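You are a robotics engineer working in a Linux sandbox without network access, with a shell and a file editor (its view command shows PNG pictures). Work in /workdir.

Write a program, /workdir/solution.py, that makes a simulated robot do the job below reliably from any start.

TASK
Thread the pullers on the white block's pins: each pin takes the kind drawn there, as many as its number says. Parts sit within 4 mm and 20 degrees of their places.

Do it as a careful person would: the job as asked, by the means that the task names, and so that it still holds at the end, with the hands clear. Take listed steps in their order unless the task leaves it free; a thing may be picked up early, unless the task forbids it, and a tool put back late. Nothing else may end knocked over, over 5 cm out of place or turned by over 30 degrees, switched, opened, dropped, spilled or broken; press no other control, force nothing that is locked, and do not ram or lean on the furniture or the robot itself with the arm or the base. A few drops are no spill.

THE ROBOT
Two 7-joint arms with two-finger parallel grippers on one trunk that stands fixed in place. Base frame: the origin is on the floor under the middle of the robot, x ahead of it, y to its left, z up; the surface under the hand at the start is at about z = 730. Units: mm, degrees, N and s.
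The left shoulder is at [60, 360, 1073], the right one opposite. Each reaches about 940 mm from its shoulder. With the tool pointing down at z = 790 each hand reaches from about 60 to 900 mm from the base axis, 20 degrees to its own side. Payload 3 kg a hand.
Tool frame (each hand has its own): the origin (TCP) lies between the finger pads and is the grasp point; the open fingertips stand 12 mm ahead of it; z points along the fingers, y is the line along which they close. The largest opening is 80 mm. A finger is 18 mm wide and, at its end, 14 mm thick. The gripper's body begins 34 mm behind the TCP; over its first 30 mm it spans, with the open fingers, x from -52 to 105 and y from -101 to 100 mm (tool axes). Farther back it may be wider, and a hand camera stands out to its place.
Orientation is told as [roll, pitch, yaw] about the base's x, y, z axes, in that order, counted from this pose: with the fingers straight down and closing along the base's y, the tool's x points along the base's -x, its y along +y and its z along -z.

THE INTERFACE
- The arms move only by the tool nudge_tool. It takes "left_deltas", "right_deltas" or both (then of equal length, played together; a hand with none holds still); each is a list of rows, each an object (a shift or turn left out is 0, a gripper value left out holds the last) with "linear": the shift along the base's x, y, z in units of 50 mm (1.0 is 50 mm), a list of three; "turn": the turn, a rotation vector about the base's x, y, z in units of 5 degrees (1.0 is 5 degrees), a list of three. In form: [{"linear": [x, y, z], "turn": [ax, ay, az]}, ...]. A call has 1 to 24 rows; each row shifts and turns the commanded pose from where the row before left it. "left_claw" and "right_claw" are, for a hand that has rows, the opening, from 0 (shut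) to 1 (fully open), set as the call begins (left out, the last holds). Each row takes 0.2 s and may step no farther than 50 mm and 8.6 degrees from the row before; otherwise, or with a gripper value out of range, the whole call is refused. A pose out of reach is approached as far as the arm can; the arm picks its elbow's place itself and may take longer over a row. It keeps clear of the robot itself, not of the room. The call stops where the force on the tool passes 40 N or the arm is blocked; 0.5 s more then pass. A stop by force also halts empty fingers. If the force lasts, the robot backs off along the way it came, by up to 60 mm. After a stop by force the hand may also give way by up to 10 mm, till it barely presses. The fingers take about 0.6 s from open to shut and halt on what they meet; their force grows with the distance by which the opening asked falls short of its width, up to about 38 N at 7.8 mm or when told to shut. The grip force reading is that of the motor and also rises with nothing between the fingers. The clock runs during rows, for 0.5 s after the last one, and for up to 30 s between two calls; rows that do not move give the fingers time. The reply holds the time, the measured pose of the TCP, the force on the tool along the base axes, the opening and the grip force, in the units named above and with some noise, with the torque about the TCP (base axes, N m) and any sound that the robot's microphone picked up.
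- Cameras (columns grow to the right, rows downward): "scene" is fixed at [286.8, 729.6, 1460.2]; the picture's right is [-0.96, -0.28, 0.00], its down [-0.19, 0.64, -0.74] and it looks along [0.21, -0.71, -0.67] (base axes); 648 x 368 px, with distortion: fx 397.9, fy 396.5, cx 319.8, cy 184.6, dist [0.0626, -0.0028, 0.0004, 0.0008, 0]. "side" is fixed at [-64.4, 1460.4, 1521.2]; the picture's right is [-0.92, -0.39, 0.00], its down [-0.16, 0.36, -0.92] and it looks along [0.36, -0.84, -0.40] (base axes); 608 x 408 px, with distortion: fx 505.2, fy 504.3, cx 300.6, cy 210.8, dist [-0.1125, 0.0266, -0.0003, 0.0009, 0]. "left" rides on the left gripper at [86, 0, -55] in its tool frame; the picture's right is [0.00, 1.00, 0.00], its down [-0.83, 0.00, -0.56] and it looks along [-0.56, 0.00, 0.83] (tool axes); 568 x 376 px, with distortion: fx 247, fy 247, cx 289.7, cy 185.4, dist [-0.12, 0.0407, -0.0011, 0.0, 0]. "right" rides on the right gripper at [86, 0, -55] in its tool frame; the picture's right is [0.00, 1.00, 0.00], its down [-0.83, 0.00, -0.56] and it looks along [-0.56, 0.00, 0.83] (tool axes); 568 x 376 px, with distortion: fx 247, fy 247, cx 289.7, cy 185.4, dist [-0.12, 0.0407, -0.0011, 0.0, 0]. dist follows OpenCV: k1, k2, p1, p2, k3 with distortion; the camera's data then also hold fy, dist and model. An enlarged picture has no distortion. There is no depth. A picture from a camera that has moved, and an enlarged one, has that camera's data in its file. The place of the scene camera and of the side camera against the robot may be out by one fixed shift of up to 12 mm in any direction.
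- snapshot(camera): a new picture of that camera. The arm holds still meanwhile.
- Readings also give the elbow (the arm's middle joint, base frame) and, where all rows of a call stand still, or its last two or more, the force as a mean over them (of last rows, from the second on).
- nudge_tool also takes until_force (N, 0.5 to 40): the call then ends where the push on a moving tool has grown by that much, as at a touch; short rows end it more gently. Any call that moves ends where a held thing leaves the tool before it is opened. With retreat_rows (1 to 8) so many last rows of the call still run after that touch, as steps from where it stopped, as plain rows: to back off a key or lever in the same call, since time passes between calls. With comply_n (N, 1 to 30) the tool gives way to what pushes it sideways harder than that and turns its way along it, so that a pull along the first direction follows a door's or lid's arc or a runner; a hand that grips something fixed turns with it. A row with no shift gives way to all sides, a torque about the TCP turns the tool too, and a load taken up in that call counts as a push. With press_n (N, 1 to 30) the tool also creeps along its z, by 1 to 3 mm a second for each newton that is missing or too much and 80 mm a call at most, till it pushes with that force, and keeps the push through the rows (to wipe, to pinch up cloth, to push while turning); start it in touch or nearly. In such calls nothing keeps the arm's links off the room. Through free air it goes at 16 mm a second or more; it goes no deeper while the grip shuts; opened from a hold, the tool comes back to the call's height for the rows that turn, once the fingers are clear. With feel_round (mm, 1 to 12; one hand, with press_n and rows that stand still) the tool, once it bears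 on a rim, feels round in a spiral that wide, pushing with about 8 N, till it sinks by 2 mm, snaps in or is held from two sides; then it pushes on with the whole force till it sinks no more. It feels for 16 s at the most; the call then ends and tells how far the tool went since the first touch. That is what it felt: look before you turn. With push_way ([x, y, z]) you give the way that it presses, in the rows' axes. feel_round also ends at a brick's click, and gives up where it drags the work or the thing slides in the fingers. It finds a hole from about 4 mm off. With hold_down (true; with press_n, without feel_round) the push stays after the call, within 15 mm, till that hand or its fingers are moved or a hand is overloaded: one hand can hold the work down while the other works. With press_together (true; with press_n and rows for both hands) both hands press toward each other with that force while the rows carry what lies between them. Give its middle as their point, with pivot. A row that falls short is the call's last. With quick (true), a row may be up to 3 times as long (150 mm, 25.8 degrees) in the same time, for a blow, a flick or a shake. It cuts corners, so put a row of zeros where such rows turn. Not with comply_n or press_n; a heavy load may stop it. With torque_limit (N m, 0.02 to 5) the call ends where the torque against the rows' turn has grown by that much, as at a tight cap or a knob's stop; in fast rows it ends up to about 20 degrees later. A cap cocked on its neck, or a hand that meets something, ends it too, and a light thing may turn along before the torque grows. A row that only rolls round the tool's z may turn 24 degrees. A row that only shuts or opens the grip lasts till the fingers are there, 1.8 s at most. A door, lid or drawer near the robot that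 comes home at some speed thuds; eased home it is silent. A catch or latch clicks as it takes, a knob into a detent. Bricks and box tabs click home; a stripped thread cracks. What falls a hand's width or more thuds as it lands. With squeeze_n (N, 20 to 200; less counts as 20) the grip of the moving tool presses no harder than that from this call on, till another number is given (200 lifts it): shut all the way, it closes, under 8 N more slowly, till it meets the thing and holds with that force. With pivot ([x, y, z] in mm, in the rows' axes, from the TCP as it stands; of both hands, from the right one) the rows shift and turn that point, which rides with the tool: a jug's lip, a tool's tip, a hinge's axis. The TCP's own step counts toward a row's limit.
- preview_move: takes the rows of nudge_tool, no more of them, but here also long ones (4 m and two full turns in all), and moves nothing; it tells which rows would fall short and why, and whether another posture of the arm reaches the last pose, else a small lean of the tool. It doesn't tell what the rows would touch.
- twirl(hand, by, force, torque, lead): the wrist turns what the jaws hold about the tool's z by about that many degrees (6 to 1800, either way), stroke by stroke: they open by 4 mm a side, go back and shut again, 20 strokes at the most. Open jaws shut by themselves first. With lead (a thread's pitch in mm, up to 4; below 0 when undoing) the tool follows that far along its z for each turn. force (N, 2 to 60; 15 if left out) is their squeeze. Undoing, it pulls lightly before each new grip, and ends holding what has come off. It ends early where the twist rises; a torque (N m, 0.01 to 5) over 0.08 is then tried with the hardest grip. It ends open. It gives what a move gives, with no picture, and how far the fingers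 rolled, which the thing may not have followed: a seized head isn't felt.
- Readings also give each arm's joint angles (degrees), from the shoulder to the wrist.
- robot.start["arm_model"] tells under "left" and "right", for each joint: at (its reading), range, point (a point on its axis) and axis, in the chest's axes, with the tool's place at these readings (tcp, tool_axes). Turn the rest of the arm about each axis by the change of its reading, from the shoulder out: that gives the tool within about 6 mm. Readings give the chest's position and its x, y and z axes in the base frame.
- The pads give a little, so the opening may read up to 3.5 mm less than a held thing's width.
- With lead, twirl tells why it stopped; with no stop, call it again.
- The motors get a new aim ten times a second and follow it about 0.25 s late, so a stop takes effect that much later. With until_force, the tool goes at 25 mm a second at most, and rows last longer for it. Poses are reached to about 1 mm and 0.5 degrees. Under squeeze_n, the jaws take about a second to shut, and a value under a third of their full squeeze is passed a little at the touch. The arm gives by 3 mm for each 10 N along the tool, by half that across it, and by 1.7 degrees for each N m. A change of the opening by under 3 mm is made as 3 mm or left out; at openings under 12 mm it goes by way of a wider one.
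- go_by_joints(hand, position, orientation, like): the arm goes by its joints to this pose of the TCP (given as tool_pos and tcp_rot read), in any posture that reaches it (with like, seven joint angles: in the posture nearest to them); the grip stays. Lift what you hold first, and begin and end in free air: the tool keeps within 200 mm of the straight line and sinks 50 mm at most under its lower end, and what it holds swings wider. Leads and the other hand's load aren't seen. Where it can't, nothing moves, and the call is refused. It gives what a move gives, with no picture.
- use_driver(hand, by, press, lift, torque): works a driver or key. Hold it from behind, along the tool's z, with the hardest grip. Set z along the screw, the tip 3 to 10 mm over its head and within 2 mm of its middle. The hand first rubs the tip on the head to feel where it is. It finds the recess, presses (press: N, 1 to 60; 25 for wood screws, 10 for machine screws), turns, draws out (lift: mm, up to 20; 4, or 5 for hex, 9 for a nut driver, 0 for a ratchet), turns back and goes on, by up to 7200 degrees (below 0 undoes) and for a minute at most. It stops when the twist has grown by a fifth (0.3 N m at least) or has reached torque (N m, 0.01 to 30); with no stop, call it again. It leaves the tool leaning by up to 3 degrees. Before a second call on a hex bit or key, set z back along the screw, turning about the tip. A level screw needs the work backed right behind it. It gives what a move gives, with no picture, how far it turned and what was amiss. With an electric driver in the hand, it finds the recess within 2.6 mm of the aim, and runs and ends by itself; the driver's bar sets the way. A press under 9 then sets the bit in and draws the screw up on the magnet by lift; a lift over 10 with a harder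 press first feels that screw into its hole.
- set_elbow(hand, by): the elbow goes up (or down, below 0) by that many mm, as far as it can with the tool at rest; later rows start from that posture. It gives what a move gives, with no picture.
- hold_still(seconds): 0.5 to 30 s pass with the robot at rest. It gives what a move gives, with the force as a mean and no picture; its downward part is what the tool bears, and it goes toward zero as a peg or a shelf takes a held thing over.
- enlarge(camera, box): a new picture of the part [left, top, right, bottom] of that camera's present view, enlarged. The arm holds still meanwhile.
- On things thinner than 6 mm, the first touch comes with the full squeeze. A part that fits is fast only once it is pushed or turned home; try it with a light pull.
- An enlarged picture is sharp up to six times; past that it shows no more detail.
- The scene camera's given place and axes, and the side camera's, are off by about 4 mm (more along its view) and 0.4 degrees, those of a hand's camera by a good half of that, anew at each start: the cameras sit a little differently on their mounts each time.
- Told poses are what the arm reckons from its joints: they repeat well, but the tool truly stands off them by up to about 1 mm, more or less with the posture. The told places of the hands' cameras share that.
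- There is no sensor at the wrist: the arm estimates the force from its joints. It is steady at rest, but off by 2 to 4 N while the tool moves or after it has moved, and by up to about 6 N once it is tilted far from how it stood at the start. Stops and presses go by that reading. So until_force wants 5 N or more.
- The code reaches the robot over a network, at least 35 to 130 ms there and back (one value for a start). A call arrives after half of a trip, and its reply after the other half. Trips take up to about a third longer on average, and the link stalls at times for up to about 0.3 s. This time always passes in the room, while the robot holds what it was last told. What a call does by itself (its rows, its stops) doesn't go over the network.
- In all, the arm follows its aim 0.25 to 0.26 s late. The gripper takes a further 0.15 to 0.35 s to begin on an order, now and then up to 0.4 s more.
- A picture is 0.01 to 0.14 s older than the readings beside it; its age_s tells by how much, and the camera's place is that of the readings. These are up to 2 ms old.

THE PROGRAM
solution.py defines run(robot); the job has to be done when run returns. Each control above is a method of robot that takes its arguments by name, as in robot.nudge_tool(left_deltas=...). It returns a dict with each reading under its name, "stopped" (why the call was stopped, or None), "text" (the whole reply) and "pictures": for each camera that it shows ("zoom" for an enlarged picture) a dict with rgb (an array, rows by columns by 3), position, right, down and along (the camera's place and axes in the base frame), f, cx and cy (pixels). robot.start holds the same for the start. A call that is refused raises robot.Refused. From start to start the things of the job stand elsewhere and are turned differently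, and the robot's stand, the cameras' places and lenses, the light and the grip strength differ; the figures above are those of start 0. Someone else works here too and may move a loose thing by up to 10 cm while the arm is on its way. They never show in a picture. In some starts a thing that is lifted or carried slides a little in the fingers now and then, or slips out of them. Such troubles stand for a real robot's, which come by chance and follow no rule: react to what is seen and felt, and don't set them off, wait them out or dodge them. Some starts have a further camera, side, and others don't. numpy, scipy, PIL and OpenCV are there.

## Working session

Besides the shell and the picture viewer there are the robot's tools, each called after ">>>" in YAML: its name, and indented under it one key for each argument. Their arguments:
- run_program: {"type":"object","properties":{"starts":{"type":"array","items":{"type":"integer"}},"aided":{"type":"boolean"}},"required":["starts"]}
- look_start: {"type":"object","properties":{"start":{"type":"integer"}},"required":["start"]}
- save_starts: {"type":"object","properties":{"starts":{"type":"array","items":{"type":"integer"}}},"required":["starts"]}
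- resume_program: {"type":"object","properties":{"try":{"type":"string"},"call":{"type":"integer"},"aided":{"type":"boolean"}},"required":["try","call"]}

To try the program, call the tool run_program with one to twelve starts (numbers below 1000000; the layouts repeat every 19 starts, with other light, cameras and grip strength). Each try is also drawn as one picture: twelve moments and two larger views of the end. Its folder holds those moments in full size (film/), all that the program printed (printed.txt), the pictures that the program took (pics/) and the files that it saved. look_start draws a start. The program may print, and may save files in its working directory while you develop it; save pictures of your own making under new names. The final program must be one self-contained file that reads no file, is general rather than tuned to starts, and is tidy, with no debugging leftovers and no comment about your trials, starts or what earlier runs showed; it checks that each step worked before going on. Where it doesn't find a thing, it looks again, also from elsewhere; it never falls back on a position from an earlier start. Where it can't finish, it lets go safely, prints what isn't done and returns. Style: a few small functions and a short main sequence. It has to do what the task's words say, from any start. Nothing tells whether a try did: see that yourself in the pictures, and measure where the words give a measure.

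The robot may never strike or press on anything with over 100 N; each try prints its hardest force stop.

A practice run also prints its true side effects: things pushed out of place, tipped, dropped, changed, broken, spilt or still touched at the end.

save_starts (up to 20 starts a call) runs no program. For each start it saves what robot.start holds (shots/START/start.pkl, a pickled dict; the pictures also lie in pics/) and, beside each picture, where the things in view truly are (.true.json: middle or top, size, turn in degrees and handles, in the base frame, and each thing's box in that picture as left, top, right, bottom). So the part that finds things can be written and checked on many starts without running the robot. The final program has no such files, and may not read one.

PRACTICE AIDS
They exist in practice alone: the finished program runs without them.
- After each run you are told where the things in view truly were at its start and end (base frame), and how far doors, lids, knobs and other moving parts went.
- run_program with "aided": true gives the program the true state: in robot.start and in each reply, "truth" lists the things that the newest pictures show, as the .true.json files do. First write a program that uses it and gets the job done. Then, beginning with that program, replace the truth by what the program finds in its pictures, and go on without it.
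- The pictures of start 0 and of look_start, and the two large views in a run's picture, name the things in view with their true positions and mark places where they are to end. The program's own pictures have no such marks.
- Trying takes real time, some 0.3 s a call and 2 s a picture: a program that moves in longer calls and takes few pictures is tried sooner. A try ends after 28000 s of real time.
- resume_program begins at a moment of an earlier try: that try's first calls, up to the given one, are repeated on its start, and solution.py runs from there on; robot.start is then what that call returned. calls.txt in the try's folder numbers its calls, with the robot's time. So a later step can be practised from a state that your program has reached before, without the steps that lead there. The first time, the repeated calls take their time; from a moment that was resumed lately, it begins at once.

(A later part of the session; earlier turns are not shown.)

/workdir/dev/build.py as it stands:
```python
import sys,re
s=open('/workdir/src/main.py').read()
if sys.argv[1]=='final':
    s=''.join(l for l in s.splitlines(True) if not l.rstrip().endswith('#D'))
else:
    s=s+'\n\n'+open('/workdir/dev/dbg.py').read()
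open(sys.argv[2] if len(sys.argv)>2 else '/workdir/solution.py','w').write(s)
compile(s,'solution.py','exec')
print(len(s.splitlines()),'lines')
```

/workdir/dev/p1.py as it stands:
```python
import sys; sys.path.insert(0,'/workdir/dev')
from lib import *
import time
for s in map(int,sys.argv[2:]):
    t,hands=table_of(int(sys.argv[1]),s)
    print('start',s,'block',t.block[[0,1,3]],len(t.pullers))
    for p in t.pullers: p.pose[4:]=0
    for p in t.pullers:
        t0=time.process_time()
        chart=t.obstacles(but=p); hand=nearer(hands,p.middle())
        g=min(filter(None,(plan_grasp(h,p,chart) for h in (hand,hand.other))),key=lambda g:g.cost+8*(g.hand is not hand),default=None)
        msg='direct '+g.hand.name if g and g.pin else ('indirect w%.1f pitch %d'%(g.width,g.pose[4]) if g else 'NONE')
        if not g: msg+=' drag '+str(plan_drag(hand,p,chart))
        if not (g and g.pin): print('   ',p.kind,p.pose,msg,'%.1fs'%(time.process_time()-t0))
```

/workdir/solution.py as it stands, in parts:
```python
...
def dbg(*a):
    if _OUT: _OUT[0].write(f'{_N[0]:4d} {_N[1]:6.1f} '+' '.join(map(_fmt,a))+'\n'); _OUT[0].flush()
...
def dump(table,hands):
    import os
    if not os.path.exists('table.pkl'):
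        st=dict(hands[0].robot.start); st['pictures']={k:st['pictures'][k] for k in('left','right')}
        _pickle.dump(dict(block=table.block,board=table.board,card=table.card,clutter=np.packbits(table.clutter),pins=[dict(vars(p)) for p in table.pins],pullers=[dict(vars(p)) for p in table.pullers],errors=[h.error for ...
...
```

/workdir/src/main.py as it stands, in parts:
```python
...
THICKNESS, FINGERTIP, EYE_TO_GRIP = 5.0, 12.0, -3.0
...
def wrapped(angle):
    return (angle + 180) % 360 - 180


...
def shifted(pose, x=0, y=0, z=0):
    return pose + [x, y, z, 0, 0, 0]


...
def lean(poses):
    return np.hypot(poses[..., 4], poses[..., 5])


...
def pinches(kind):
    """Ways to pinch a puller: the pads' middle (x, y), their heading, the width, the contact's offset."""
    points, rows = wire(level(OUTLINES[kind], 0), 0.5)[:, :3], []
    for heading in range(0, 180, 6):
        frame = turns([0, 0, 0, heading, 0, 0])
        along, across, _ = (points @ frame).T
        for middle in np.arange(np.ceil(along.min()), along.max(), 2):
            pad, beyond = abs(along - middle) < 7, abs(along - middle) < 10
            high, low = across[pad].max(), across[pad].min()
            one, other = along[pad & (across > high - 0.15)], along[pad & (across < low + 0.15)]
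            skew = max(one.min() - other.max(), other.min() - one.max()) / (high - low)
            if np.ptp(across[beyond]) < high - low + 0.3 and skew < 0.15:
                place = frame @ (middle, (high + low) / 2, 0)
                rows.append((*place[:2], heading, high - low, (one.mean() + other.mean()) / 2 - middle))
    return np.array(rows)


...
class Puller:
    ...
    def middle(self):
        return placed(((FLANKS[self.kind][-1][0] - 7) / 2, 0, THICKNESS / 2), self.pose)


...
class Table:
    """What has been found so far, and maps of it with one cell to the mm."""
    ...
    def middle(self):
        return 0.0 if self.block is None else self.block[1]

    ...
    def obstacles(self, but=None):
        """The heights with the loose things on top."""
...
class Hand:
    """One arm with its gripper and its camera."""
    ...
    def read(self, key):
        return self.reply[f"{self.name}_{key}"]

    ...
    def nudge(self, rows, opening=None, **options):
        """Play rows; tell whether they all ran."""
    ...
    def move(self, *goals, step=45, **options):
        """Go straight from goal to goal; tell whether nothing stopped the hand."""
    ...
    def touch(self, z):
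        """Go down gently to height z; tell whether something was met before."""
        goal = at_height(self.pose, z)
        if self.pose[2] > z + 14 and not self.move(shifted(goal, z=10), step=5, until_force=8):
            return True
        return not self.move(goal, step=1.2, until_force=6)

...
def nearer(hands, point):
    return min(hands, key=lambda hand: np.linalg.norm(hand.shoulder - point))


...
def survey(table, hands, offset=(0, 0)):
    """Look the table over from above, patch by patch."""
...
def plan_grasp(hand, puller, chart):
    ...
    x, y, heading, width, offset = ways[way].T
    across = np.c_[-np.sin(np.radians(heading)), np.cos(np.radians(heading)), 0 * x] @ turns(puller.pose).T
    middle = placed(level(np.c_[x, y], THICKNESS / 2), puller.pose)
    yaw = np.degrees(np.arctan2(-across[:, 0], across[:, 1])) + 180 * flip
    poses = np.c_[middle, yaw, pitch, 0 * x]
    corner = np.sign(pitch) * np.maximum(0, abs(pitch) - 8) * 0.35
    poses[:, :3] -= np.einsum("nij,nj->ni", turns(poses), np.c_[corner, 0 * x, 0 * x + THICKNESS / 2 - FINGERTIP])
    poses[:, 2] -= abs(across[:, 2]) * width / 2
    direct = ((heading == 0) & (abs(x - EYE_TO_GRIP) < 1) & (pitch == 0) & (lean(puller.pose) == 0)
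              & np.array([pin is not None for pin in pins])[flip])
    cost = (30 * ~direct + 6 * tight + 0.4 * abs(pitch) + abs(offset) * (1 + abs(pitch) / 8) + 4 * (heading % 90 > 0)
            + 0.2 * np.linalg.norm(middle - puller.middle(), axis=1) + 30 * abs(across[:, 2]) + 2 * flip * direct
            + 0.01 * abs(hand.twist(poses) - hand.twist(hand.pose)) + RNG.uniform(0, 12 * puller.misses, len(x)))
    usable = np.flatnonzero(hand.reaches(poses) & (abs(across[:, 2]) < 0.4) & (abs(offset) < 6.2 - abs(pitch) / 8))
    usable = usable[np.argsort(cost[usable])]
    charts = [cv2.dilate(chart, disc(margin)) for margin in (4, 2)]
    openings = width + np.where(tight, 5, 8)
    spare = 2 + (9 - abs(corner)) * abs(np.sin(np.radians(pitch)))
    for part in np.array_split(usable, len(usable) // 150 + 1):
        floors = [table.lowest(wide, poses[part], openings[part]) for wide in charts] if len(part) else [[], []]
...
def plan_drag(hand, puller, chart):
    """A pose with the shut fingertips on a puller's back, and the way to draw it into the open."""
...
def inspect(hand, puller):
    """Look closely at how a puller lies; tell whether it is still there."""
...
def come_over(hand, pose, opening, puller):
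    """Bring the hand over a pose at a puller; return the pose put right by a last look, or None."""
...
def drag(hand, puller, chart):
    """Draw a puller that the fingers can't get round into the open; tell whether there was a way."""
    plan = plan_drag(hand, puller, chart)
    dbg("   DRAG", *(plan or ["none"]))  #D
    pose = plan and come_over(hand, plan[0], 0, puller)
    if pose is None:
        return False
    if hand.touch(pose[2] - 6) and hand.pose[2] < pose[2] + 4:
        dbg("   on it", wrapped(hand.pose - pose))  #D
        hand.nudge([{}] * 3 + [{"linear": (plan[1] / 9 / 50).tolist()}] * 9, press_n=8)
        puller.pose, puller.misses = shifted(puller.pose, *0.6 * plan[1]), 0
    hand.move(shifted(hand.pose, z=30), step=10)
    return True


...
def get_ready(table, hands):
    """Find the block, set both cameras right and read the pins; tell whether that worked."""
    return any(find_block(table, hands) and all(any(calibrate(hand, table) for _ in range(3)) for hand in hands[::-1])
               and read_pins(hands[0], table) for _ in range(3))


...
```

```bash
cd /workdir; python3 - <<'EOF'
s=open('src/main.py').read()
def rep(a,b,n=1):
    global s
    assert s.count(a)==n,(a,s.count(a))
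    s=s.replace(a,b)
rep("np.arange(np.ceil(along.min()), along.max(), 2)","np.arange(along.min() // 2 * 2 + 1, along.max(), 2)")
rep("+ 4 * (heading % 90 > 0)\n","+ 4 * (heading % 90 > 0) + 0.12 * width\n")
open('src/main.py','w').write(s)
EOF
OMP_NUM_THREADS=1 python3 dev/p1.py 11 0 1 2 3 5 6 7 8
```

```text
start 0 block [640.19 -74.52  -0.36] 20
    ribbed [ 421.   -307.15  730.    279.56    0.      0.  ] indirect w42.3 pitch 0 0.1s
    ribbed [ 754.75 -472.97  743.    184.33    0.      0.  ] NONE drag (array([ 735.8 , -474.41,  760.  ,  270.  ,    0.  ,    0.  ]), array([-25.46,  25.46,   0.  ])) 0.3s
    ribbed [ 764.74 -121.87  739.     84.8     0.      0.  ] indirect w42.0 pitch 0 0.1s
    long [ 516.78 -227.03  739.    161.58    0.      0.  ] indirect w13.6 pitch 0 0.1s
    ribbed [740.53 164.82 743.   294.46   0.     0.  ] NONE drag (array([748.4 , 147.52, 760.  ,   0.  ,   0.  ,   0.  ]), array([-36.,   0.,   0.])) 0.2s
    ribbed [790.63 168.18 730.    72.1    0.     0.  ] indirect w42.0 pitch 0 0.1s
    teardrop [712.19 353.92 730.    72.87   0.     0.  ] indirect w21.9 pitch 0 0.1s
    long [749.26 287.1  743.   172.66   0.     0.  ] indirect w13.6 pitch 0 0.1s
    teardrop [614.77 302.64 743.   353.29   0.     0.  ] indirect w38.9 pitch 0 0.1s
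    ribbed [459.59 362.94 730.     1.47   0.     0.  ] indirect w42.0 pitch 0 0.1s
start 1 block [ 540.98 -124.07    0.  ] 20
    teardrop [ 381.21 -515.81  743.    161.03    0.      0.  ] NONE drag (array([ 363.24, -509.63,  760.  ,  345.  ,    0.  ,    0.  ]), array([36.,  0.,  0.])) 0.3s
    teardrop [ 718.99 -382.61  730.    152.16    0.      0.  ] indirect w21.8 pitch -8 0.1s
    ribbed [ 667.06 -210.79  739.    110.34    0.      0.  ] indirect w42.3 pitch 16 0.1s
    ribbed [ 675.85 -294.48  730.    174.44    0.      0.  ] NONE drag None 0.2s
    teardrop [ 402.9  -161.56  739.    250.31    0.      0.  ] indirect w40.0 pitch 0 0.1s
    teardrop [362.35  78.64 743.     4.08   0.     0.  ] NONE drag (array([381.31,  79.99, 760.  ,   0.  ,   0.  ,   0.  ]), array([25.46, 25.46,  0.  ])) 0.4s
    ribbed [751.02 182.56 730.   197.52   0.     0.  ] indirect w42.0 pitch 0 0.1s
    ribbed [803.44 173.55 730.    57.26   0.     0.  ] indirect w15.0 pitch 0 0.1s
    long [663.15 -34.26 739.    71.06   0.     0.  ] indirect w55.0 pitch 8 0.1s
    teardrop [443.97 313.26 730.     0.6    0.     0.  ] indirect w40.0 pitch 0 0.1s
    long [384.56 200.54 743.    89.72   0.     0.  ] indirect w13.6 pitch 0 0.1s
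start 2 block [639.26 -26.24   0.  ] 20
    ribbed [ 455.39 -404.7   743.    327.29    0.      0.  ] NONE drag (array([ 471.38, -414.96,  760.  ,  330.  ,    0.  ,    0.  ]), array([28.98,  7.76,  0.  ])) 0.2s
    long [ 680.56 -462.03  730.    179.39    0.      0.  ] indirect w55.0 pitch 0 0.1s
    ribbed [ 755.44 -388.28  743.    169.54    0.      0.  ] indirect w15.0 pitch 0 0.1s
    teardrop [424.18 -76.4  730.   282.55   0.     0.  ] indirect w39.3 pitch 0 0.1s
    teardrop [535.78 202.51 743.    94.84   0.     0.  ] indirect w14.0 pitch 0 0.1s
    ribbed [884.45 236.43 730.   147.23   0.     0.  ] NONE drag (array([869.05, 245.24, 748.74, 315.  , -16.  ,   0.  ]), array([ 0., 36.,  0.])) 0.2s
    ribbed [769.51 119.06 739.    16.19   0.     0.  ] indirect w14.0 pitch 0 0.1s
    ribbed [550.79 372.11 743.   222.62   0.     0.  ] indirect w15.0 pitch 0 0.1s
start 3 block [640.72 -76.77   0.31] 20
    long [ 429.75 -381.31  730.    271.6     0.      0.  ] NONE drag (array([ 424.03, -400.3 ,  748.  ,    0.  ,    8.  ,    0.  ]), array([-12.,   0.,   0.])) 0.3s
    ribbed [ 501.39 -391.    743.    181.45    0.      0.  ] indirect w42.0 pitch 0 0.1s
    ribbed [ 776.35 -137.5   730.    287.73    0.      0.  ] NONE drag None 0.3s
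    teardrop [ 517.29 -150.38  739.    126.35    0.      0.  ] indirect w38.9 pitch 0 0.1s
    teardrop [531.85 158.06 743.   102.25   0.     0.  ] indirect w14.0 pitch 0 0.1s
    teardrop [454.66 140.8  743.    21.32   0.     0.  ] indirect w21.9 pitch 0 0.1s
    ribbed [533.29 217.02 743.   188.93   0.     0.  ] indirect w42.0 pitch 0 0.1s
    teardrop [472.89 -10.21 739.    81.51   0.     0.  ] indirect w14.0 pitch 0 0.1s
    long [729.6  161.35 743.   143.43   0.     0.  ] indirect w13.6 pitch 0 0.1s
    ribbed [794.21 250.94 730.   257.86   0.     0.  ] indirect w41.9 pitch 0 0.1s
    ribbed [775.93 135.69 730.    48.35   0.     0.  ] NONE drag (array([794.81, 149.89, 748.  ,   0.  ,  -8.  ,   0.  ]), array([36.,  0.,  0.])) 0.2s
    long [483.53 247.82 743.    89.94   0.     0.  ] indirect w13.6 pitch 0 0.1s
start 5 block [589.25 -25.54  -0.03] 20
    ribbed [ 654.62 -461.54  730.    354.79    0.      0.  ] indirect w42.0 pitch 0 0.1s
    ribbed [ 726.31 -333.4   730.     13.78    0.      0.  ] indirect w15.0 pitch 0 0.1s
    ribbed [ 719.47 -150.16  739.     -1.93    0.      0.  ] indirect w15.0 pitch 0 0.1s
    ribbed [587.66 141.34 739.    -1.41   0.     0.  ] indirect w42.0 pitch 0 0.1s
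    ribbed [699.77 317.66 743.   222.61   0.     0.  ] indirect w15.0 pitch 0 0.1s
start 6 block [590.1   26.27  -0.  ] 20
    ribbed [ 429.86 -353.45  743.    312.68    0.      0.  ] indirect w15.0 pitch 0 0.1s
    teardrop [ 380.46 -261.19  730.     98.61    0.      0.  ] NONE drag (array([ 374.19, -239.88,  747.  ,    0.  ,    0.  ,    0.  ]), array([-12.73, -12.73,   0.  ])) 0.4s
    ribbed [ 525.52 -368.88  743.     62.89    0.      0.  ] indirect w15.0 pitch 0 0.1s
    long [ 673.79 -250.29  743.     80.97    0.      0.  ] indirect w13.6 pitch 0 0.1s
    ribbed [ 737.9  -184.46  730.    105.04    0.      0.  ] indirect w41.9 pitch 0 0.1s
    long [384.15 -85.68 730.   290.43   0.     0.  ] NONE drag None 0.3s
    ribbed [423.6  191.38 739.    16.62   0.     0.  ] indirect w41.9 pitch 0 0.1s
    ribbed [459.95  97.99 739.   136.28   0.     0.  ] indirect w15.0 pitch 0 0.1s
    teardrop [506.19 221.14 743.    65.08   0.     0.  ] indirect w21.9 pitch 0 0.1s
    ribbed [726.01 332.09 730.    67.12   0.     0.  ] NONE drag (array([734.56, 352.36, 747.  ,   0.  ,   0.  ,   0.  ]), array([36.,  0.,  0.])) 0.3s
    teardrop [601.83 452.3  730.    71.4    0.     0.  ] indirect w21.9 pitch 0 0.1s
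start 7 block [ 588.04 -125.27   -0.04] 20
    ribbed [ 597.86 -512.8   743.     55.43    0.      0.  ] indirect w15.0 pitch 0 0.1s
    ribbed [ 639.8  -552.88  730.    300.1     0.      0.  ] indirect w15.0 pitch 0 0.1s
    teardrop [ 750.19 -407.43  730.    272.55    0.      0.  ] indirect w40.0 pitch 0 0.1s
    teardrop [ 468.81 -138.15  739.    259.03    0.      0.  ] indirect w40.0 pitch 0 0.1s
    ribbed [431.72  -6.16 739.   275.6    0.     0.  ] indirect w42.0 pitch 0 0.1s
    teardrop [556.38  76.08 743.    14.87   0.     0.  ] indirect w38.9 pitch 0 0.1s
    ribbed [679.55 171.59 743.   134.48   0.     0.  ] indirect w15.0 pitch 0 0.1s
    long [777.6  160.74 730.    -3.14   0.     0.  ] indirect w55.0 pitch 0 0.1s
    ribbed [497.39 280.33 743.   192.61   0.     0.  ] indirect w42.3 pitch 0 0.1s
    long [432.6  200.26 743.    90.     0.     0.  ] indirect w13.6 pitch 0 0.1s
start 8 block [589.96 -25.52   0.  ] 20
    teardrop [ 553.94 -421.    743.    173.93    0.      0.  ] indirect w40.0 pitch 0 0.1s
    ribbed [ 672.23 -425.73  743.      8.36    0.      0.  ] NONE drag (array([ 691.03, -422.97,  760.  ,  285.  ,    0.  ,    0.  ]), array([-31.18,  18.  ,   0.  ])) 0.3s
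    ribbed [ 744.3  -301.12  730.    251.39    0.      0.  ] indirect w41.9 pitch 0 0.1s
    ribbed [750.19   5.07 730.    82.84   0.     0.  ] indirect w42.0 pitch 0 0.1s
    teardrop [ 728.79 -152.33  730.    261.01    0.      0.  ] NONE drag None 0.3s
    long [728.98 -95.81 730.    91.26   0.     0.  ] NONE drag (array([734.49, -73.69, 747.  ,   0.  ,   0.  ,   0.  ]), array([34.77,  9.32,  0.  ])) 0.3s
    teardrop [424.88 109.52 739.    73.62   0.     0.  ] indirect w14.0 pitch 0 0.1s
    ribbed [442.05 169.8  743.   164.94   0.     0.  ] NONE drag (array([423.7 , 174.73, 760.  , 270.  ,   0.  ,   0.  ]), array([ 9.32, 34.77,  0.  ])) 0.4s
    ribbed [702.66 295.29 743.   187.96   0.     0.  ] indirect w15.0 pitch 0 0.1s
    teardrop [556.38 335.33 743.   223.21   0.     0.  ] indirect w21.9 pitch 0 0.1s
```

```bash
cd /workdir; python3 - <<'EOF'
s=open('src/main.py').read()
def rep(a,b,n=1):
    global s
    assert s.count(a)==n,(a,s.count(a))
    s=s.replace(a,b)
rep("np.arange(along.min() // 2 * 2 + 1, along.max(), 2)","np.arange(np.ceil(along.min()), along.max())")
rep("(abs(x - EYE_TO_GRIP) < 1)","(abs(x - EYE_TO_GRIP) < 0.5)")
open('src/main.py','w').write(s)
EOF
OMP_NUM_THREADS=1 python3 dev/p1.py 11 3 | head -4
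cat > dev/exp_drag.py <<'EOF'

def _run(robot):
    table = Table()
    hands = [Hand(robot, name, table) for name in ("left", "right")]
    hands[0].other, hands[1].other = hands[1], hands[0]
    dbg('ready',get_ready(table,hands))
    survey(table,hands); dump(table,hands)
    _CAP[0]=750
    k=int(abs(table.block[0]+table.block[1]))%7
    for puller in sorted(table.pullers,key=lambda p:p.pose[1]):
        hand=nearer(hands,puller.middle())
        if not inspect(hand,puller) or lean(puller.pose)>0: continue
        plan=plan_drag(hand,puller,table.obstacles(but=puller))
        if not plan: continue
        before=puller.middle()
        pose=come_over(hand,plan[0],0,puller)
        if pose is None: continue
        k+=1; m=k%7
        if hand.touch(pose[2]-6) and hand.pose[2]<pose[2]+4:
            p0=hand.pose; f0=hand.read('force'); way=plan[1]; F=[]
            R=lambda n,z=0:[{"linear":((way/n+(0,0,z))/50).tolist()}]*n
            if m==0: hand.nudge([{}]*3+R(9),press_n=8)
            elif m==1: hand.nudge([{}]*3+R(9),press_n=4)
            elif m==2: hand.nudge([{}]*3+R(21),press_n=8)
            else:
                hand.nudge([{"linear":[0,0,-(0.3,1,2.5,4)[m-3]/50]},{},{}]); F.append(np.array(hand.read('force')))
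                for _ in range(3):
                    ok=hand.nudge(R(12)[:4]); F.append(np.array(hand.read('force')))
                    if not ok: break
            stop=(hand.reply['stopped'] or '')[:20]; p1=hand.pose; f1=np.array(hand.read('force'))
            hand.move(shifted(hand.pose,z=30),step=10)
            puller.pose=shifted(puller.pose,*0.6*(p1-p0)[:2])
            seen=inspect(hand,puller)
            dbg('EXP',('p8','p4','p8slow','z.3','z1','z2.5','z4')[m],puller.kind,'z',puller.pose[2],'pitch',pose[4],'way',way[:2],'hand',(p1-p0)[:3],'puller',(puller.middle()-before)[:2] if seen else 'lost','dz0',(p0-pose)[2],'f0',np.array(f0),'F',*F,'f1',f1,stop)
        else:
            dbg('EXP no touch',hand.pose-pose); hand.move(shifted(hand.pose,z=30),step=10)
EOF
python3 dev/build.py dev; cat dev/exp_drag.py >> solution.py
```

```text
start 3 block [640.72 -76.77   0.31] 20
    long [ 429.75 -381.31  730.    271.6     0.      0.  ] indirect w55.0 pitch 0 0.1s
    ribbed [ 501.39 -391.    743.    181.45    0.      0.  ] indirect w42.0 pitch 0 0.1s
    ribbed [ 776.35 -137.5   730.    287.73    0.      0.  ] NONE drag None 0.4s
1312 lines
```

>>> run_program:
  starts: [0,3,8]
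  aided: true

```text
start 0: the program ran to its end; ended at 510 s after 375 calls; force stops 3, the hardest at 40 N; side effects: none; picture: runs/012_start0/film.png
truly, at the start (base frame, mm): ribbed bag puller middle [796.0, 181.0, 732.0], turned 72.0 degrees; ribbed bag puller middle [587.0, 251.0, 745.0], turned -58.0 degrees; ribbed bag puller middle [742.0, -475.0, 745.0], turned -176.0 degrees; ribbed bag puller middle [473.0, 362.0, 732.0], turned 2.0 degrees; ribbed bag puller middle [425.0, -321.0, 732.0], turned -80.0 degrees; ribbed bag puller middle [767.0, -110.0, 741.0], turned 85.0 degrees; ribbed bag puller middle [749.0, 150.0, 745.0], turned -66.0 degrees; ribbed bag puller middle [681.0, -400.0, 745.0], turned -88.0 degrees; teardrop bag puller middle [498.0, -20.0, 741.0], turned -149.0 degrees; teardrop bag puller middle [505.0, -337.0, 745.0], turned -125.0 degrees; teardrop bag puller middle [673.0, -458.0, 745.0], turned -77.0 degrees; teardrop bag puller middle [715.0, 365.0, 738.0], turned 73.0 degrees; teardrop bag puller middle [488.0, 44.0, 741.0], turned -161.0 degrees; teardrop bag puller middle [629.0, 300.0, 745.0], turned -6.0 degrees; long bag puller middle [727.0, -329.0, 745.0], turned 82.0 degrees; long bag puller middle [532.0, -421.0, 745.0], turned 84.0 degrees
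truly, at the end (base frame, mm): ribbed bag puller middle [828.0, 181.0, 732.0], turned 72.0 degrees; ribbed bag puller middle [605.0, 251.0, 745.0], turned -59.0 degrees; ribbed bag puller middle [712.0, -457.0, 745.0], turned -176.0 degrees; ribbed bag puller middle [476.0, 363.0, 732.0], turned 2.0 degrees; ribbed bag puller middle [419.0, -292.0, 732.0], turned -80.0 degrees; ribbed bag puller middle [781.0, -110.0, 732.0], turned 90.0 degrees; ribbed bag puller middle [749.0, 150.0, 745.0], turned -66.0 degrees; ribbed bag puller middle [717.0, -400.0, 745.0], turned -88.0 degrees; teardrop bag puller middle [520.0, -19.0, 741.0], turned -149.0 degrees; teardrop bag puller middle [520.0, -336.0, 745.0], turned -125.0 degrees; teardrop bag puller middle [645.0, -457.0, 745.0], turned -78.0 degrees; teardrop bag puller middle [715.0, 365.0, 738.0], turned 73.0 degrees; teardrop bag puller middle [499.0, 43.0, 741.0], turned -161.0 degrees; teardrop bag puller middle [651.0, 320.0, 745.0], turned -5.0 degrees; long bag puller middle [745.0, -330.0, 745.0], turned 82.0 degrees; long bag puller middle [558.0, -421.0, 745.0], turned 82.0 degrees

start 3: the program ran to its end; ended at 485 s after 360 calls; force stops 7, the hardest at 40 N; side effects: none; picture: runs/012_start3/film.png
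truly, at the start (base frame, mm): ribbed bag puller middle [790.0, 239.0, 732.0], turned -102.0 degrees; ribbed bag puller middle [518.0, 219.0, 745.0], turned -173.0 degrees; ribbed bag puller middle [486.0, -301.0, 745.0], turned -151.0 degrees; ribbed bag puller middle [529.0, 294.0, 745.0], turned -9.0 degrees; ribbed bag puller middle [487.0, -390.0, 745.0], turned -177.0 degrees; ribbed bag puller middle [727.0, -421.0, 745.0], turned 90.0 degrees; ribbed bag puller middle [785.0, 152.0, 738.0], turned 48.0 degrees; ribbed bag puller middle [781.0, -150.0, 738.0], turned -72.0 degrees; teardrop bag puller middle [528.0, 173.0, 745.0], turned 102.0 degrees; teardrop bag puller middle [510.0, -138.0, 741.0], turned 125.0 degrees; teardrop bag puller middle [686.0, -392.0, 745.0], turned -130.0 degrees; teardrop bag puller middle [585.0, 141.0, 745.0], turned -117.0 degrees; teardrop bag puller middle [473.0, 4.0, 741.0], turned 81.0 degrees; teardrop bag puller middle [466.0, 148.0, 745.0], turned 21.0 degrees; long bag puller middle [727.0, -329.0, 745.0], turned 82.0 degrees; long bag puller middle [532.0, -421.0, 745.0], turned 84.0 degrees
truly, at the end (base frame, mm): ribbed bag puller middle [798.0, 239.0, 732.0], turned -103.0 degrees; ribbed bag puller middle [551.0, 219.0, 745.0], turned -173.0 degrees; ribbed bag puller middle [499.0, -300.0, 745.0], turned -151.0 degrees; ribbed bag puller middle [541.0, 294.0, 745.0], turned -8.0 degrees; ribbed bag puller middle [490.0, -387.0, 745.0], turned -177.0 degrees; ribbed bag puller middle [751.0, -421.0, 745.0], turned 90.0 degrees; ribbed bag puller middle [786.0, 152.0, 738.0], turned 48.0 degrees; ribbed bag puller middle [782.0, -151.0, 738.0], turned -73.0 degrees; teardrop bag puller middle [539.0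, 173.0, 745.0], turned 101.0 degrees; teardrop bag puller middle [529.0, -138.0, 741.0], turned 125.0 degrees; teardrop bag puller middle [718.0, -392.0, 745.0], turned -129.0 degrees; teardrop bag puller middle [621.0, 141.0, 745.0], turned -117.0 degrees; teardrop bag puller middle [486.0, 2.0, 741.0], turned 80.0 degrees; teardrop bag puller middle [491.0, 147.0, 745.0], turned 20.0 degrees; long bag puller middle [737.0, -329.0, 745.0], turned 82.0 degrees; long bag puller middle [540.0, -421.0, 745.0], turned 84.0 degrees

start 8: the program ran to its end; ended at 453 s after 332 calls; force stops 1, the hardest at 40 N; side effects: none; picture: runs/012_start8/film.png
truly, at the start (base frame, mm): ribbed bag puller middle [753.0, 19.0, 732.0], turned 83.0 degrees; ribbed bag puller middle [457.0, 32.0, 741.0], turned -178.0 degrees; ribbed bag puller middle [427.0, 172.0, 745.0], turned 164.0 degrees; ribbed bag puller middle [685.0, -424.0, 745.0], turned 9.0 degrees; ribbed bag puller middle [741.0, -312.0, 732.0], turned -109.0 degrees; ribbed bag puller middle [690.0, 294.0, 745.0], turned -172.0 degrees; ribbed bag puller middle [638.0, -377.0, 745.0], turned 0.0 degrees; teardrop bag puller middle [534.0, 229.0, 745.0], turned -55.0 degrees; teardrop bag puller middle [541.0, -419.0, 745.0], turned 174.0 degrees; teardrop bag puller middle [727.0, -163.0, 738.0], turned -96.0 degrees; teardrop bag puller middle [548.0, 326.0, 745.0], turned -137.0 degrees; teardrop bag puller middle [428.0, 122.0, 741.0], turned 74.0 degrees; teardrop bag puller middle [398.0, 36.0, 741.0], turned -93.0 degrees; long bag puller middle [677.0, -279.0, 745.0], turned 82.0 degrees; long bag puller middle [482.0, -371.0, 745.0], turned 84.0 degrees; long bag puller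 middle [433.0, 321.0, 745.0], turned 90.0 degrees
truly, at the end (base frame, mm): ribbed bag puller middle [778.0, 43.0, 732.0], turned 82.0 degrees; ribbed bag puller middle [468.0, 31.0, 741.0], turned -178.0 degrees; ribbed bag puller middle [493.0, -467.0, 737.0], turned 77.0 degrees; ribbed bag puller middle [427.0, 172.0, 745.0], turned 164.0 degrees; ribbed bag puller middle [661.0, -399.0, 745.0], turned 9.0 degrees; ribbed bag puller middle [775.0, -312.0, 732.0], turned -108.0 degrees; ribbed bag puller middle [660.0, 294.0, 745.0], turned -172.0 degrees; ribbed bag puller middle [639.0, -342.0, 745.0], turned 0.0 degrees; teardrop bag puller middle [545.0, 230.0, 745.0], turned -55.0 degrees; teardrop bag puller middle [555.0, -407.0, 745.0], turned 173.0 degrees; teardrop bag puller middle [727.0, -163.0, 738.0], turned -97.0 degrees; teardrop bag puller middle [539.0, 361.0, 745.0], turned -137.0 degrees; teardrop bag puller middle [463.0, 122.0, 741.0], turned 74.0 degrees; teardrop bag puller middle [419.0, 34.0, 741.0], turned -94.0 degrees; long bag puller middle [692.0, -279.0, 745.0], turned 82.0 degrees; long bag puller middle [511.0, -371.0, 745.0], turned 84.0 degrees
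```

```bash
cd /workdir; grep -h "calibrated\|ready\|cpu" runs/012_start*/out.txt; grep -h "EXP" runs/012_start*/out.txt | cut -c13- | sort | cut -c1-300
```

```text
  16   22.9 calibrated right 5 [0.6 -0.4 0.1] [0.2 -1.1 1.6] 0.25 0.50 [639.9 -75.3 -0.2]
  28   45.0 calibrated left 5 [1.1 -1.2 2.7] [-1.6 -0.1 -0.7] 0.28 0.50 [640.3 -74.7 0.1]
  33   58.1 ready True
 375  510.0 cpu 28.65 elbows -513.90 426.10
  16   21.5 calibrated right 5 [-0.4 -0.4 0.6] [1.3 -0.9 1.3] 0.23 0.46 [639.3 -75.5 0.1]
  27   40.0 calibrated left 5 [0.4 -2.6 2.6] [0.5 0.7 -0.5] 0.36 0.48 [638.4 -75.0 0.2]
  32   53.9 ready True
 360  484.6 cpu 28.71 elbows -548.00 409.80
  16   20.2 calibrated right 5 [0.9 -2.3 0.1] [-1.1 -1.1 -1.8] 0.22 0.29 [590.9 -26.5 -0.1]
  28   41.3 calibrated left 5 [0.7 -0.5 5.3] [-1.1 1.0 0.6] 0.28 0.27 [592.0 -25.3 0.2]
  32   55.6 ready True
 332  452.5 cpu 27.42 elbows -514.10 494.10
EXP p4 long z 743.00 pitch 0.00 way [36.0 0.0] hand [35.4 0.3 -0.2] puller [27.3 0.5] dz0 0.40 f0 [0.3 0.0 -0.5] F f1 [-2.1 0.7 3.2] 
EXP p4 long z 743.00 pitch 0.00 way [36.0 0.0] hand [35.8 0.4 -0.2] puller [28.2 -0.0] dz0 0.10 f0 [-0.3 0.2 1.3] F f1 [-2.2 0.4 4.0] 
EXP p4 ribbed z 730.00 pitch 0.00 way [36.0 0.0] hand [11.8 -0.3 -0.4] puller [13.9 -0.5] dz0 0.60 f0 [0.4 0.6 -1.3] F f1 [-0.3 0.1 -0.5] stopped in row 8 (ri
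EXP p4 ribbed z 743.00 pitch 0.00 way [36.0 0.0] hand [16.2 0.3 0.2] puller [12.5 0.0] dz0 0.80 f0 [0.5 -0.9 0.6] F f1 [0.8 -1.4 0.1] stopped in row 9 (le
EXP p4 teardrop z 739.00 pitch 0.00 way [36.0 0.0] hand [35.1 -0.1 0.2] puller [20.5 -2.3] dz0 0.30 f0 [-1.0 -0.1 2.7] F f1 [-2.3 -1.2 5.2] 
EXP p4 teardrop z 743.00 pitch 0.00 way [25.5 25.5] hand [25.1 25.0 0.3] puller [21.4 20.5] dz0 -0.10 f0 [1.7 0.5 2.0] F f1 [-0.5 -1.0 3.8] 
EXP p4 teardrop z 743.00 pitch 0.00 way [36.0 0.0] hand [35.5 0.2 0.1] puller [31.8 0.4] dz0 -0.30 f0 [0.8 -0.6 -1.0] F f1 [-0.6 0.1 2.9] 
EXP p4 teardrop z 743.00 pitch 0.00 way [36.0 0.0] hand [35.8 -0.4 0.0] puller [25.0 -0.7] dz0 0.50 f0 [-0.7 0.1 1.1] F f1 [-1.9 -1.0 3.7] 
EXP p8 long z 739.00 pitch 0.00 way [18.0 0.0] hand [17.2 0.6 -0.2] puller [17.4 0.4] dz0 0.40 f0 [0.4 -1.1 -0.4] F f1 [-5.2 -0.7 9.6] 
EXP p8 long z 743.00 pitch 0.00 way [-18.0 31.2] hand [-16.7 29.3 0.3] puller [-16.3 28.8] dz0 0.00 f0 [1.1 0.3 0.9] F f1 [2.5 -2.5 7.7] 
EXP p8 ribbed z 730.00 pitch 0.00 way [36.0 0.0] hand [9.1 0.4 0.2] puller [7.7 0.3] dz0 0.70 f0 [0.3 -0.1 0.1] F f1 [-0.6 -0.9 1.1] stopped in row 7 (le
EXP p8 ribbed z 739.00 pitch 0.00 way [12.0 0.0] hand [10.7 -0.7 -0.1] puller [10.5 -0.5] dz0 0.30 f0 [0.1 0.0 2.7] F f1 [-3.9 0.6 9.5] 
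EXP p8 ribbed z 743.00 pitch 0.00 way [25.5 25.5] hand [3.1 2.4 -0.2] puller [3.3 2.2] dz0 0.00 f0 [-0.3 0.8 -0.2] F f1 [-0.5 0.8 0.2] stopped in row 6 (ri
EXP p8 teardrop z 739.00 pitch 0.00 way [36.0 0.0] hand [14.1 -1.1 0.3] puller [12.9 -2.0] dz0 0.70 f0 [-0.7 -1.6 0.3] F f1 [0.2 -0.2 1.2] stopped in row 8 (le
EXP p8 teardrop z 743.00 pitch 0.00 way [-36.0 0.0] hand [-32.3 1.0 -0.5] puller [-28.5 1.2] dz0 0.70 f0 [-0.6 0.2 -0.7] F f1 [4.3 -0.2 9.1] 
EXP p8 teardrop z 743.00 pitch 0.00 way [25.5 25.5] hand [15.6 14.2 0.1] puller [14.0 12.2] dz0 -0.10 f0 [0.6 1.0 0.0] F f1 [-1.5 0.6 1.4] stopped in row 10 (r
EXP p8slow long z 730.00 pitch 0.00 way [-12.0 0.0] hand [-9.6 -0.8 0.1] puller [-10.2 -0.3] dz0 -0.10 f0 [-0.4 -0.2 -0.1] F f1 [2.9 0.7 8.2] 
EXP p8slow ribbed z 730.00 pitch 0.00 way [25.5 25.5] hand [2.5 1.3 0.4] puller [2.3 1.5] dz0 0.20 f0 [0.3 0.6 0.6] F f1 [0.5 0.0 0.4] stopped in row 6 (le
EXP p8slow ribbed z 743.00 pitch 0.00 way [0.0 36.0] hand [0.9 34.4 -0.4] puller [0.7 34.4] dz0 0.30 f0 [0.4 0.1 0.0] F f1 [-0.9 -3.5 7.5] 
EXP p8slow ribbed z 743.00 pitch 0.00 way [36.0 0.0] hand [35.7 -0.1 0.1] puller [35.4 -1.2] dz0 0.30 f0 [-0.3 0.5 -0.9] F f1 [-4.5 -0.1 8.4] 
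EXP p8slow teardrop z 739.00 pitch 0.00 way [24.0 0.0] hand [21.9 1.3 0.1] puller [22.6 1.1] dz0 0.20 f0 [-0.6 0.5 -0.3] F f1 [-3.9 1.1 7.9] 
EXP p8slow teardrop z 739.00 pitch 0.00 way [36.0 0.0] hand [35.7 0.2 -0.1] puller [34.6 -1.1] dz0 0.30 f0 [1.1 -0.2 3.4] F f1 [-4.6 -0.6 10.8] 
EXP p8slow teardrop z 743.00 pitch 0.00 way [36.0 0.0] hand [35.6 -0.8 0.0] puller [35.6 -0.1] dz0 0.70 f0 [0.4 -1.2 0.6] F f1 [-2.0 -2.2 9.3] 
EXP z.3 long z 743.00 pitch 0.00 way [24.0 0.0] hand [23.0 0.0 0.0] puller [9.6 0.4] dz0 -0.30 f0 [0.8 -0.8 -0.8] F [0.9 -0.8 -0.8] [0.1 -0.8 0.3] [0.6 0.0 -0.9] [0.5 -0.1 -1.0] f1 [0.5 -0.1 -1.0] 
EXP z.3 long z 743.00 pitch 0.00 way [24.0 0.0] hand [23.2 0.2 0.0] puller [19.1 -2.4] dz0 0.40 f0 [0.1 -0.7 0.6] F [0.2 -0.7 0.5] [-0.5 0.2 -0.9] [-1.2 0.3 0.9] [-1.9 0.5 0.4] f1 [-1.9 0.5 0.4] 
EXP z.3 long z 743.00 pitch 0.00 way [24.0 0.0] hand [23.4 -0.8 -0.1] puller [15.1 0.3] dz0 0.10 f0 [-0.5 0.7 -0.3] F [-0.6 0.8 -0.2] [-0.6 1.7 1.9] [0.0 0.9 0.4] [0.3 1.2 -0.1] f1 [0.3 1.2 -0.1] 
EXP z.3 teardrop z 739.00 pitch 0.00 way [30.0 0.0] hand [30.5 -0.4 -0.2] puller [11.5 -1.5] dz0 0.40 f0 [-0.3 -0.1 1.7] F [-1.6 0.6 4.9] [-1.3 -1.1 2.1] [-1.0 1.3 3.1] [-0.1 1.4 1.8] f1 [-0.1 1.4 1.8] 
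EXP z.3 teardrop z 743.00 pitch 0.00 way [36.0 0.0] hand [35.6 0.5 0.1] puller [10.4 -0.0] dz0 0.40 f0 [-0.1 -0.1 2.5] F [-0.1 -0.2 2.4] [-0.9 -0.6 1.8] [-1.9 0.5 1.8] [-1.1 -1.1 0.9] f1 [-1.1 -1.1 0.9] 
EXP z.3 teardrop z 743.00 pitch 0.00 way [36.0 0.0] hand [36.5 0.5 -0.6] puller [11.1 -0.2] dz0 0.60 f0 [1.4 0.4 2.3] F [1.3 0.4 2.2] [0.1 -0.6 0.9] [-0.2 -1.7 -0.6] [-0.4 0.0 -0.2] f1 [-0.4 0.0 -0.2] 
EXP z1 long z 743.00 pitch 0.00 way [24.0 0.0] hand [23.0 0.1 0.3] puller [22.9 0.6] dz0 -0.20 f0 [1.1 0.7 0.7] F [0.5 0.6 3.3] [-0.6 0.4 3.0] [-0.7 0.4 4.4] [-1.1 -0.4 3.7] f1 [-1.1 -0.4 3.7] 
EXP z1 long z 743.00 pitch 0.00 way [24.0 0.0] hand [24.1 0.4 0.0] puller [19.3 4.2] dz0 0.70 f0 [0.5 -0.4 1.1] F [0.5 -0.5 3.3] [-0.6 0.1 3.9] [-1.3 -0.9 4.6] [-0.3 0.1 1.9] f1 [-0.3 0.1 1.9] 
EXP z1 ribbed z 730.00 pitch -8.00 way [36.0 0.0] hand [35.2 0.1 0.0] puller [32.5 -0.0] dz0 0.00 f0 [2.1 -0.4 3.0] F [2.4 -0.2 4.9] [0.1 0.8 5.0] [-0.5 0.9 4.1] [-0.6 1.1 5.1] f1 [-0.6 1.1 5.1] 
EXP z1 ribbed z 730.00 pitch 0.00 way [36.0 0.0] hand [35.9 0.2 -0.2] puller [34.3 0.1] dz0 0.00 f0 [0.6 -0.6 1.3] F [0.6 -0.5 3.4] [-1.7 -0.7 2.9] [-1.5 -1.1 3.1] [-1.7 -0.5 2.9] f1 [-1.7 -0.5 2.9] 
EXP z1 ribbed z 743.00 pitch 0.00 way [-30.0 0.0] hand [-30.7 -0.2 -0.1] puller [-29.8 -0.8] dz0 0.40 f0 [-0.9 -1.2 2.1] F [-0.2 0.3 4.9] [1.7 0.1 4.5] [2.4 0.0 4.0] [2.9 -1.0 3.3] f1 [2.9 -1.0 3.3] 
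EXP z1 teardrop z 743.00 pitch 0.00 way [36.0 0.0] hand [19.1 0.4 -0.3] puller [14.4 0.3] dz0 0.40 f0 [-0.3 1.1 -0.3] F [-1.0 1.4 2.3] [-1.9 0.5 2.7] [-0.8 0.7 0.5] f1 [-0.8 0.7 0.5] stopped in row 4 (ri
EXP z2.5 long z 743.00 pitch 0.00 way [24.0 0.0] hand [23.8 1.1 0.0] puller [24.0 1.2] dz0 0.10 f0 [0.0 0.6 0.4] F [-1.7 0.4 5.6] [-2.1 0.2 6.3] [-3.5 0.4 8.6] [-3.1 0.1 7.0] f1 [-3.1 0.1 7.0] 
EXP z2.5 long z 743.00 pitch 0.00 way [24.0 0.0] hand [24.3 -0.6 0.2] puller [23.8 -1.1] dz0 0.20 f0 [-0.3 0.0 -0.7] F [-0.9 0.4 5.5] [-2.3 -0.6 5.7] [-3.9 0.4 6.4] [-3.3 0.6 5.9] f1 [-3.3 0.6 5.9] 
EXP z2.5 long z 743.00 pitch 0.00 way [36.0 0.0] hand [35.2 -0.2 0.0] puller [34.0 0.4] dz0 0.20 f0 [-0.7 0.1 2.7] F [-2.3 0.1 8.3] [-4.2 -0.4 8.2] [-3.8 -0.1 8.0] [-4.9 -1.3 9.9] f1 [-4.9 -1.3 9.9] 
EXP z2.5 long z 743.00 pitch 0.00 way [36.0 0.0] hand [35.9 0.2 -0.1] puller [34.5 0.1] dz0 0.00 f0 [1.2 -0.3 2.6] F [-0.2 0.4 7.9] [-2.6 -1.7 9.7] [-4.6 0.0 12.9] [-3.9 0.5 11.0] f1 [-3.9 0.5 11.0] 
EXP z2.5 long z 743.00 pitch 0.00 way [36.0 0.0] hand [7.0 -0.4 0.2] puller [7.4 -0.0] dz0 -0.40 f0 [0.9 0.3 0.0] F [-0.6 0.4 5.0] [0.7 0.5 -0.1] f1 [0.7 0.5 -0.1] stopped in row 4 (ri
EXP z2.5 ribbed z 743.00 pitch 0.00 way [36.0 0.0] hand [13.3 -0.2 -0.1] puller [12.4 0.1] dz0 0.10 f0 [0.7 0.4 0.0] F [-1.1 -0.1 5.2] [-3.1 0.9 7.5] [0.4 0.3 -0.4] f1 [0.4 0.3 -0.4] stopped in row 2 (ri
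EXP z2.5 ribbed z 743.00 pitch 0.00 way [36.0 0.0] hand [35.3 0.2 -0.3] puller [32.3 0.7] dz0 0.90 f0 [0.3 0.3 0.7] F [-1.0 0.9 5.0] [-1.9 -1.2 7.1] [-3.4 -0.7 8.8] [-2.8 0.8 9.4] f1 [-2.8 0.8 9.4] 
EXP z4 long z 742.39 pitch 0.00 way [18.0 0.0] hand [17.6 -1.0 0.3] puller [18.5 -0.4] dz0 0.50 f0 [0.2 1.4 -0.3] F [-2.8 3.1 10.6] [-2.1 -0.8 10.5] [-3.4 -1.6 12.0] [-2.9 -1.5 10.9] f1 [-2.9 -1.5 10.9] 
EXP z4 ribbed z 730.00 pitch 0.00 way [-7.8 29.0] hand [-5.0 28.2 0.0] puller [-5.6 27.9] dz0 0.30 f0 [-1.4 0.0 -1.0] F [-3.8 -0.7 10.8] [0.0 -5.9 9.8] [-0.1 -4.0 10.2] [0.3 -4.9 10.6] f1 [0.3 -4.9 10.6] 
EXP z4 ribbed z 730.00 pitch 0.00 way [25.5 25.5] hand [25.3 24.2 -0.2] puller [25.6 23.4] dz0 0.40 f0 [0.8 -0.5 2.0] F [-1.4 -0.4 8.2] [-3.1 -2.7 8.2] [-0.4 -3.9 7.8] [-2.4 -3.3 7.4] f1 [-2.4 -3.3 7.4] 
EXP z4 ribbed z 743.00 pitch 0.00 way [-25.5 25.5] hand [-23.7 24.0 0.0] puller [-23.9 23.8] dz0 -0.10 f0 [0.0 -0.3 -0.1] F [-2.6 -0.2 7.9] [1.6 -1.2 6.2] [2.4 -1.0 6.7] [2.0 -1.2 5.6] f1 [2.0 -1.2 5.6] 
EXP z4 ribbed z 743.00 pitch 0.00 way [-31.2 18.0] hand [-30.2 17.4 0.0] puller [-30.4 17.1] dz0 0.30 f0 [-0.6 0.5 -0.4] F [-3.1 0.6 7.3] [1.9 -0.3 6.2] [1.4 -1.0 7.0] [1.7 -0.7 6.4] f1 [1.7 -0.7 6.4] 
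EXP z4 ribbed z 743.00 pitch 0.00 way [18.0 0.0] hand [17.6 -0.6 -0.1] puller [17.8 -0.5] dz0 0.20 f0 [0.3 0.9 2.6] F [-3.1 2.1 12.3] [-3.9 1.4 10.8] [-4.1 1.8 11.1] [-2.1 1.7 10.4] f1 [-2.1 1.7 10.4] 
EXP z4 ribbed z 743.00 pitch 0.00 way [24.0 0.0] hand [22.5 0.6 0.1] puller [23.9 0.1] dz0 -0.50 f0 [-0.4 -0.4 -0.7] F [-1.1 -0.6 6.4] [-4.0 -0.5 7.7] [-3.0 0.4 7.0] [-3.1 -0.3 8.0] f1 [-3.1 -0.3 8.0] 
EXP z4 teardrop z 739.00 pitch 0.00 way [18.0 0.0] hand [17.6 1.1 -0.1] puller [18.2 -0.1] dz0 -0.20 f0 [-0.4 0.7 -1.1] F [-3.4 -1.0 8.7] [-4.5 0.9 7.9] [-4.9 0.9 8.6] [-4.6 1.1 8.5] f1 [-4.6 1.1 8.5] 
EXP z4 teardrop z 743.00 pitch 0.00 way [-9.3 34.8] hand [-8.0 33.7 -0.1] puller [-9.8 34.3] dz0 0.30 f0 [0.1 -0.4 3.9] F [-3.3 0.1 13.4] [0.2 -4.9 9.6] [1.1 -5.0 10.1] [1.2 -5.1 9.8] f1 [1.2 -5.1 9.8] 
```

```bash
cd /workdir; python3 - <<'EOF'
s=open('src/main.py').read()
def rep(a,b,n=1):
    global s
    assert s.count(a)==n,(a,s.count(a))
    s=s.replace(a,b)
rep('''        dbg("   on it", wrapped(hand.pose - pose))  #D
        hand.nudge([{}] * 3 + [{"linear": (plan[1] / 9 / 50).tolist()}] * 9, press_n=8)
        puller.pose, puller.misses = shifted(puller.pose, *0.6 * plan[1]), 0
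''','''        start = hand.pose
        for _ in range(3):
            if hand.move(shifted(hand.pose, z=-4), shifted(start, *plan[1][:2], -4), step=3, until_force=22):
                break
            dbg("   drag stopped", hand.pose - start, hand.reply["stopped"][:90])  #D
        dbg("   dragged", wrapped(start - pose), hand.pose - start, hand.read("force"))  #D
        puller.pose, puller.misses = shifted(puller.pose, *(hand.pose - start)[:2]), 0
''')
open('src/main.py','w').write(s)
EOF
python3 dev/build.py dev; echo "_CAP[0]=420" >> solution.py
```

```text
1316 lines
```

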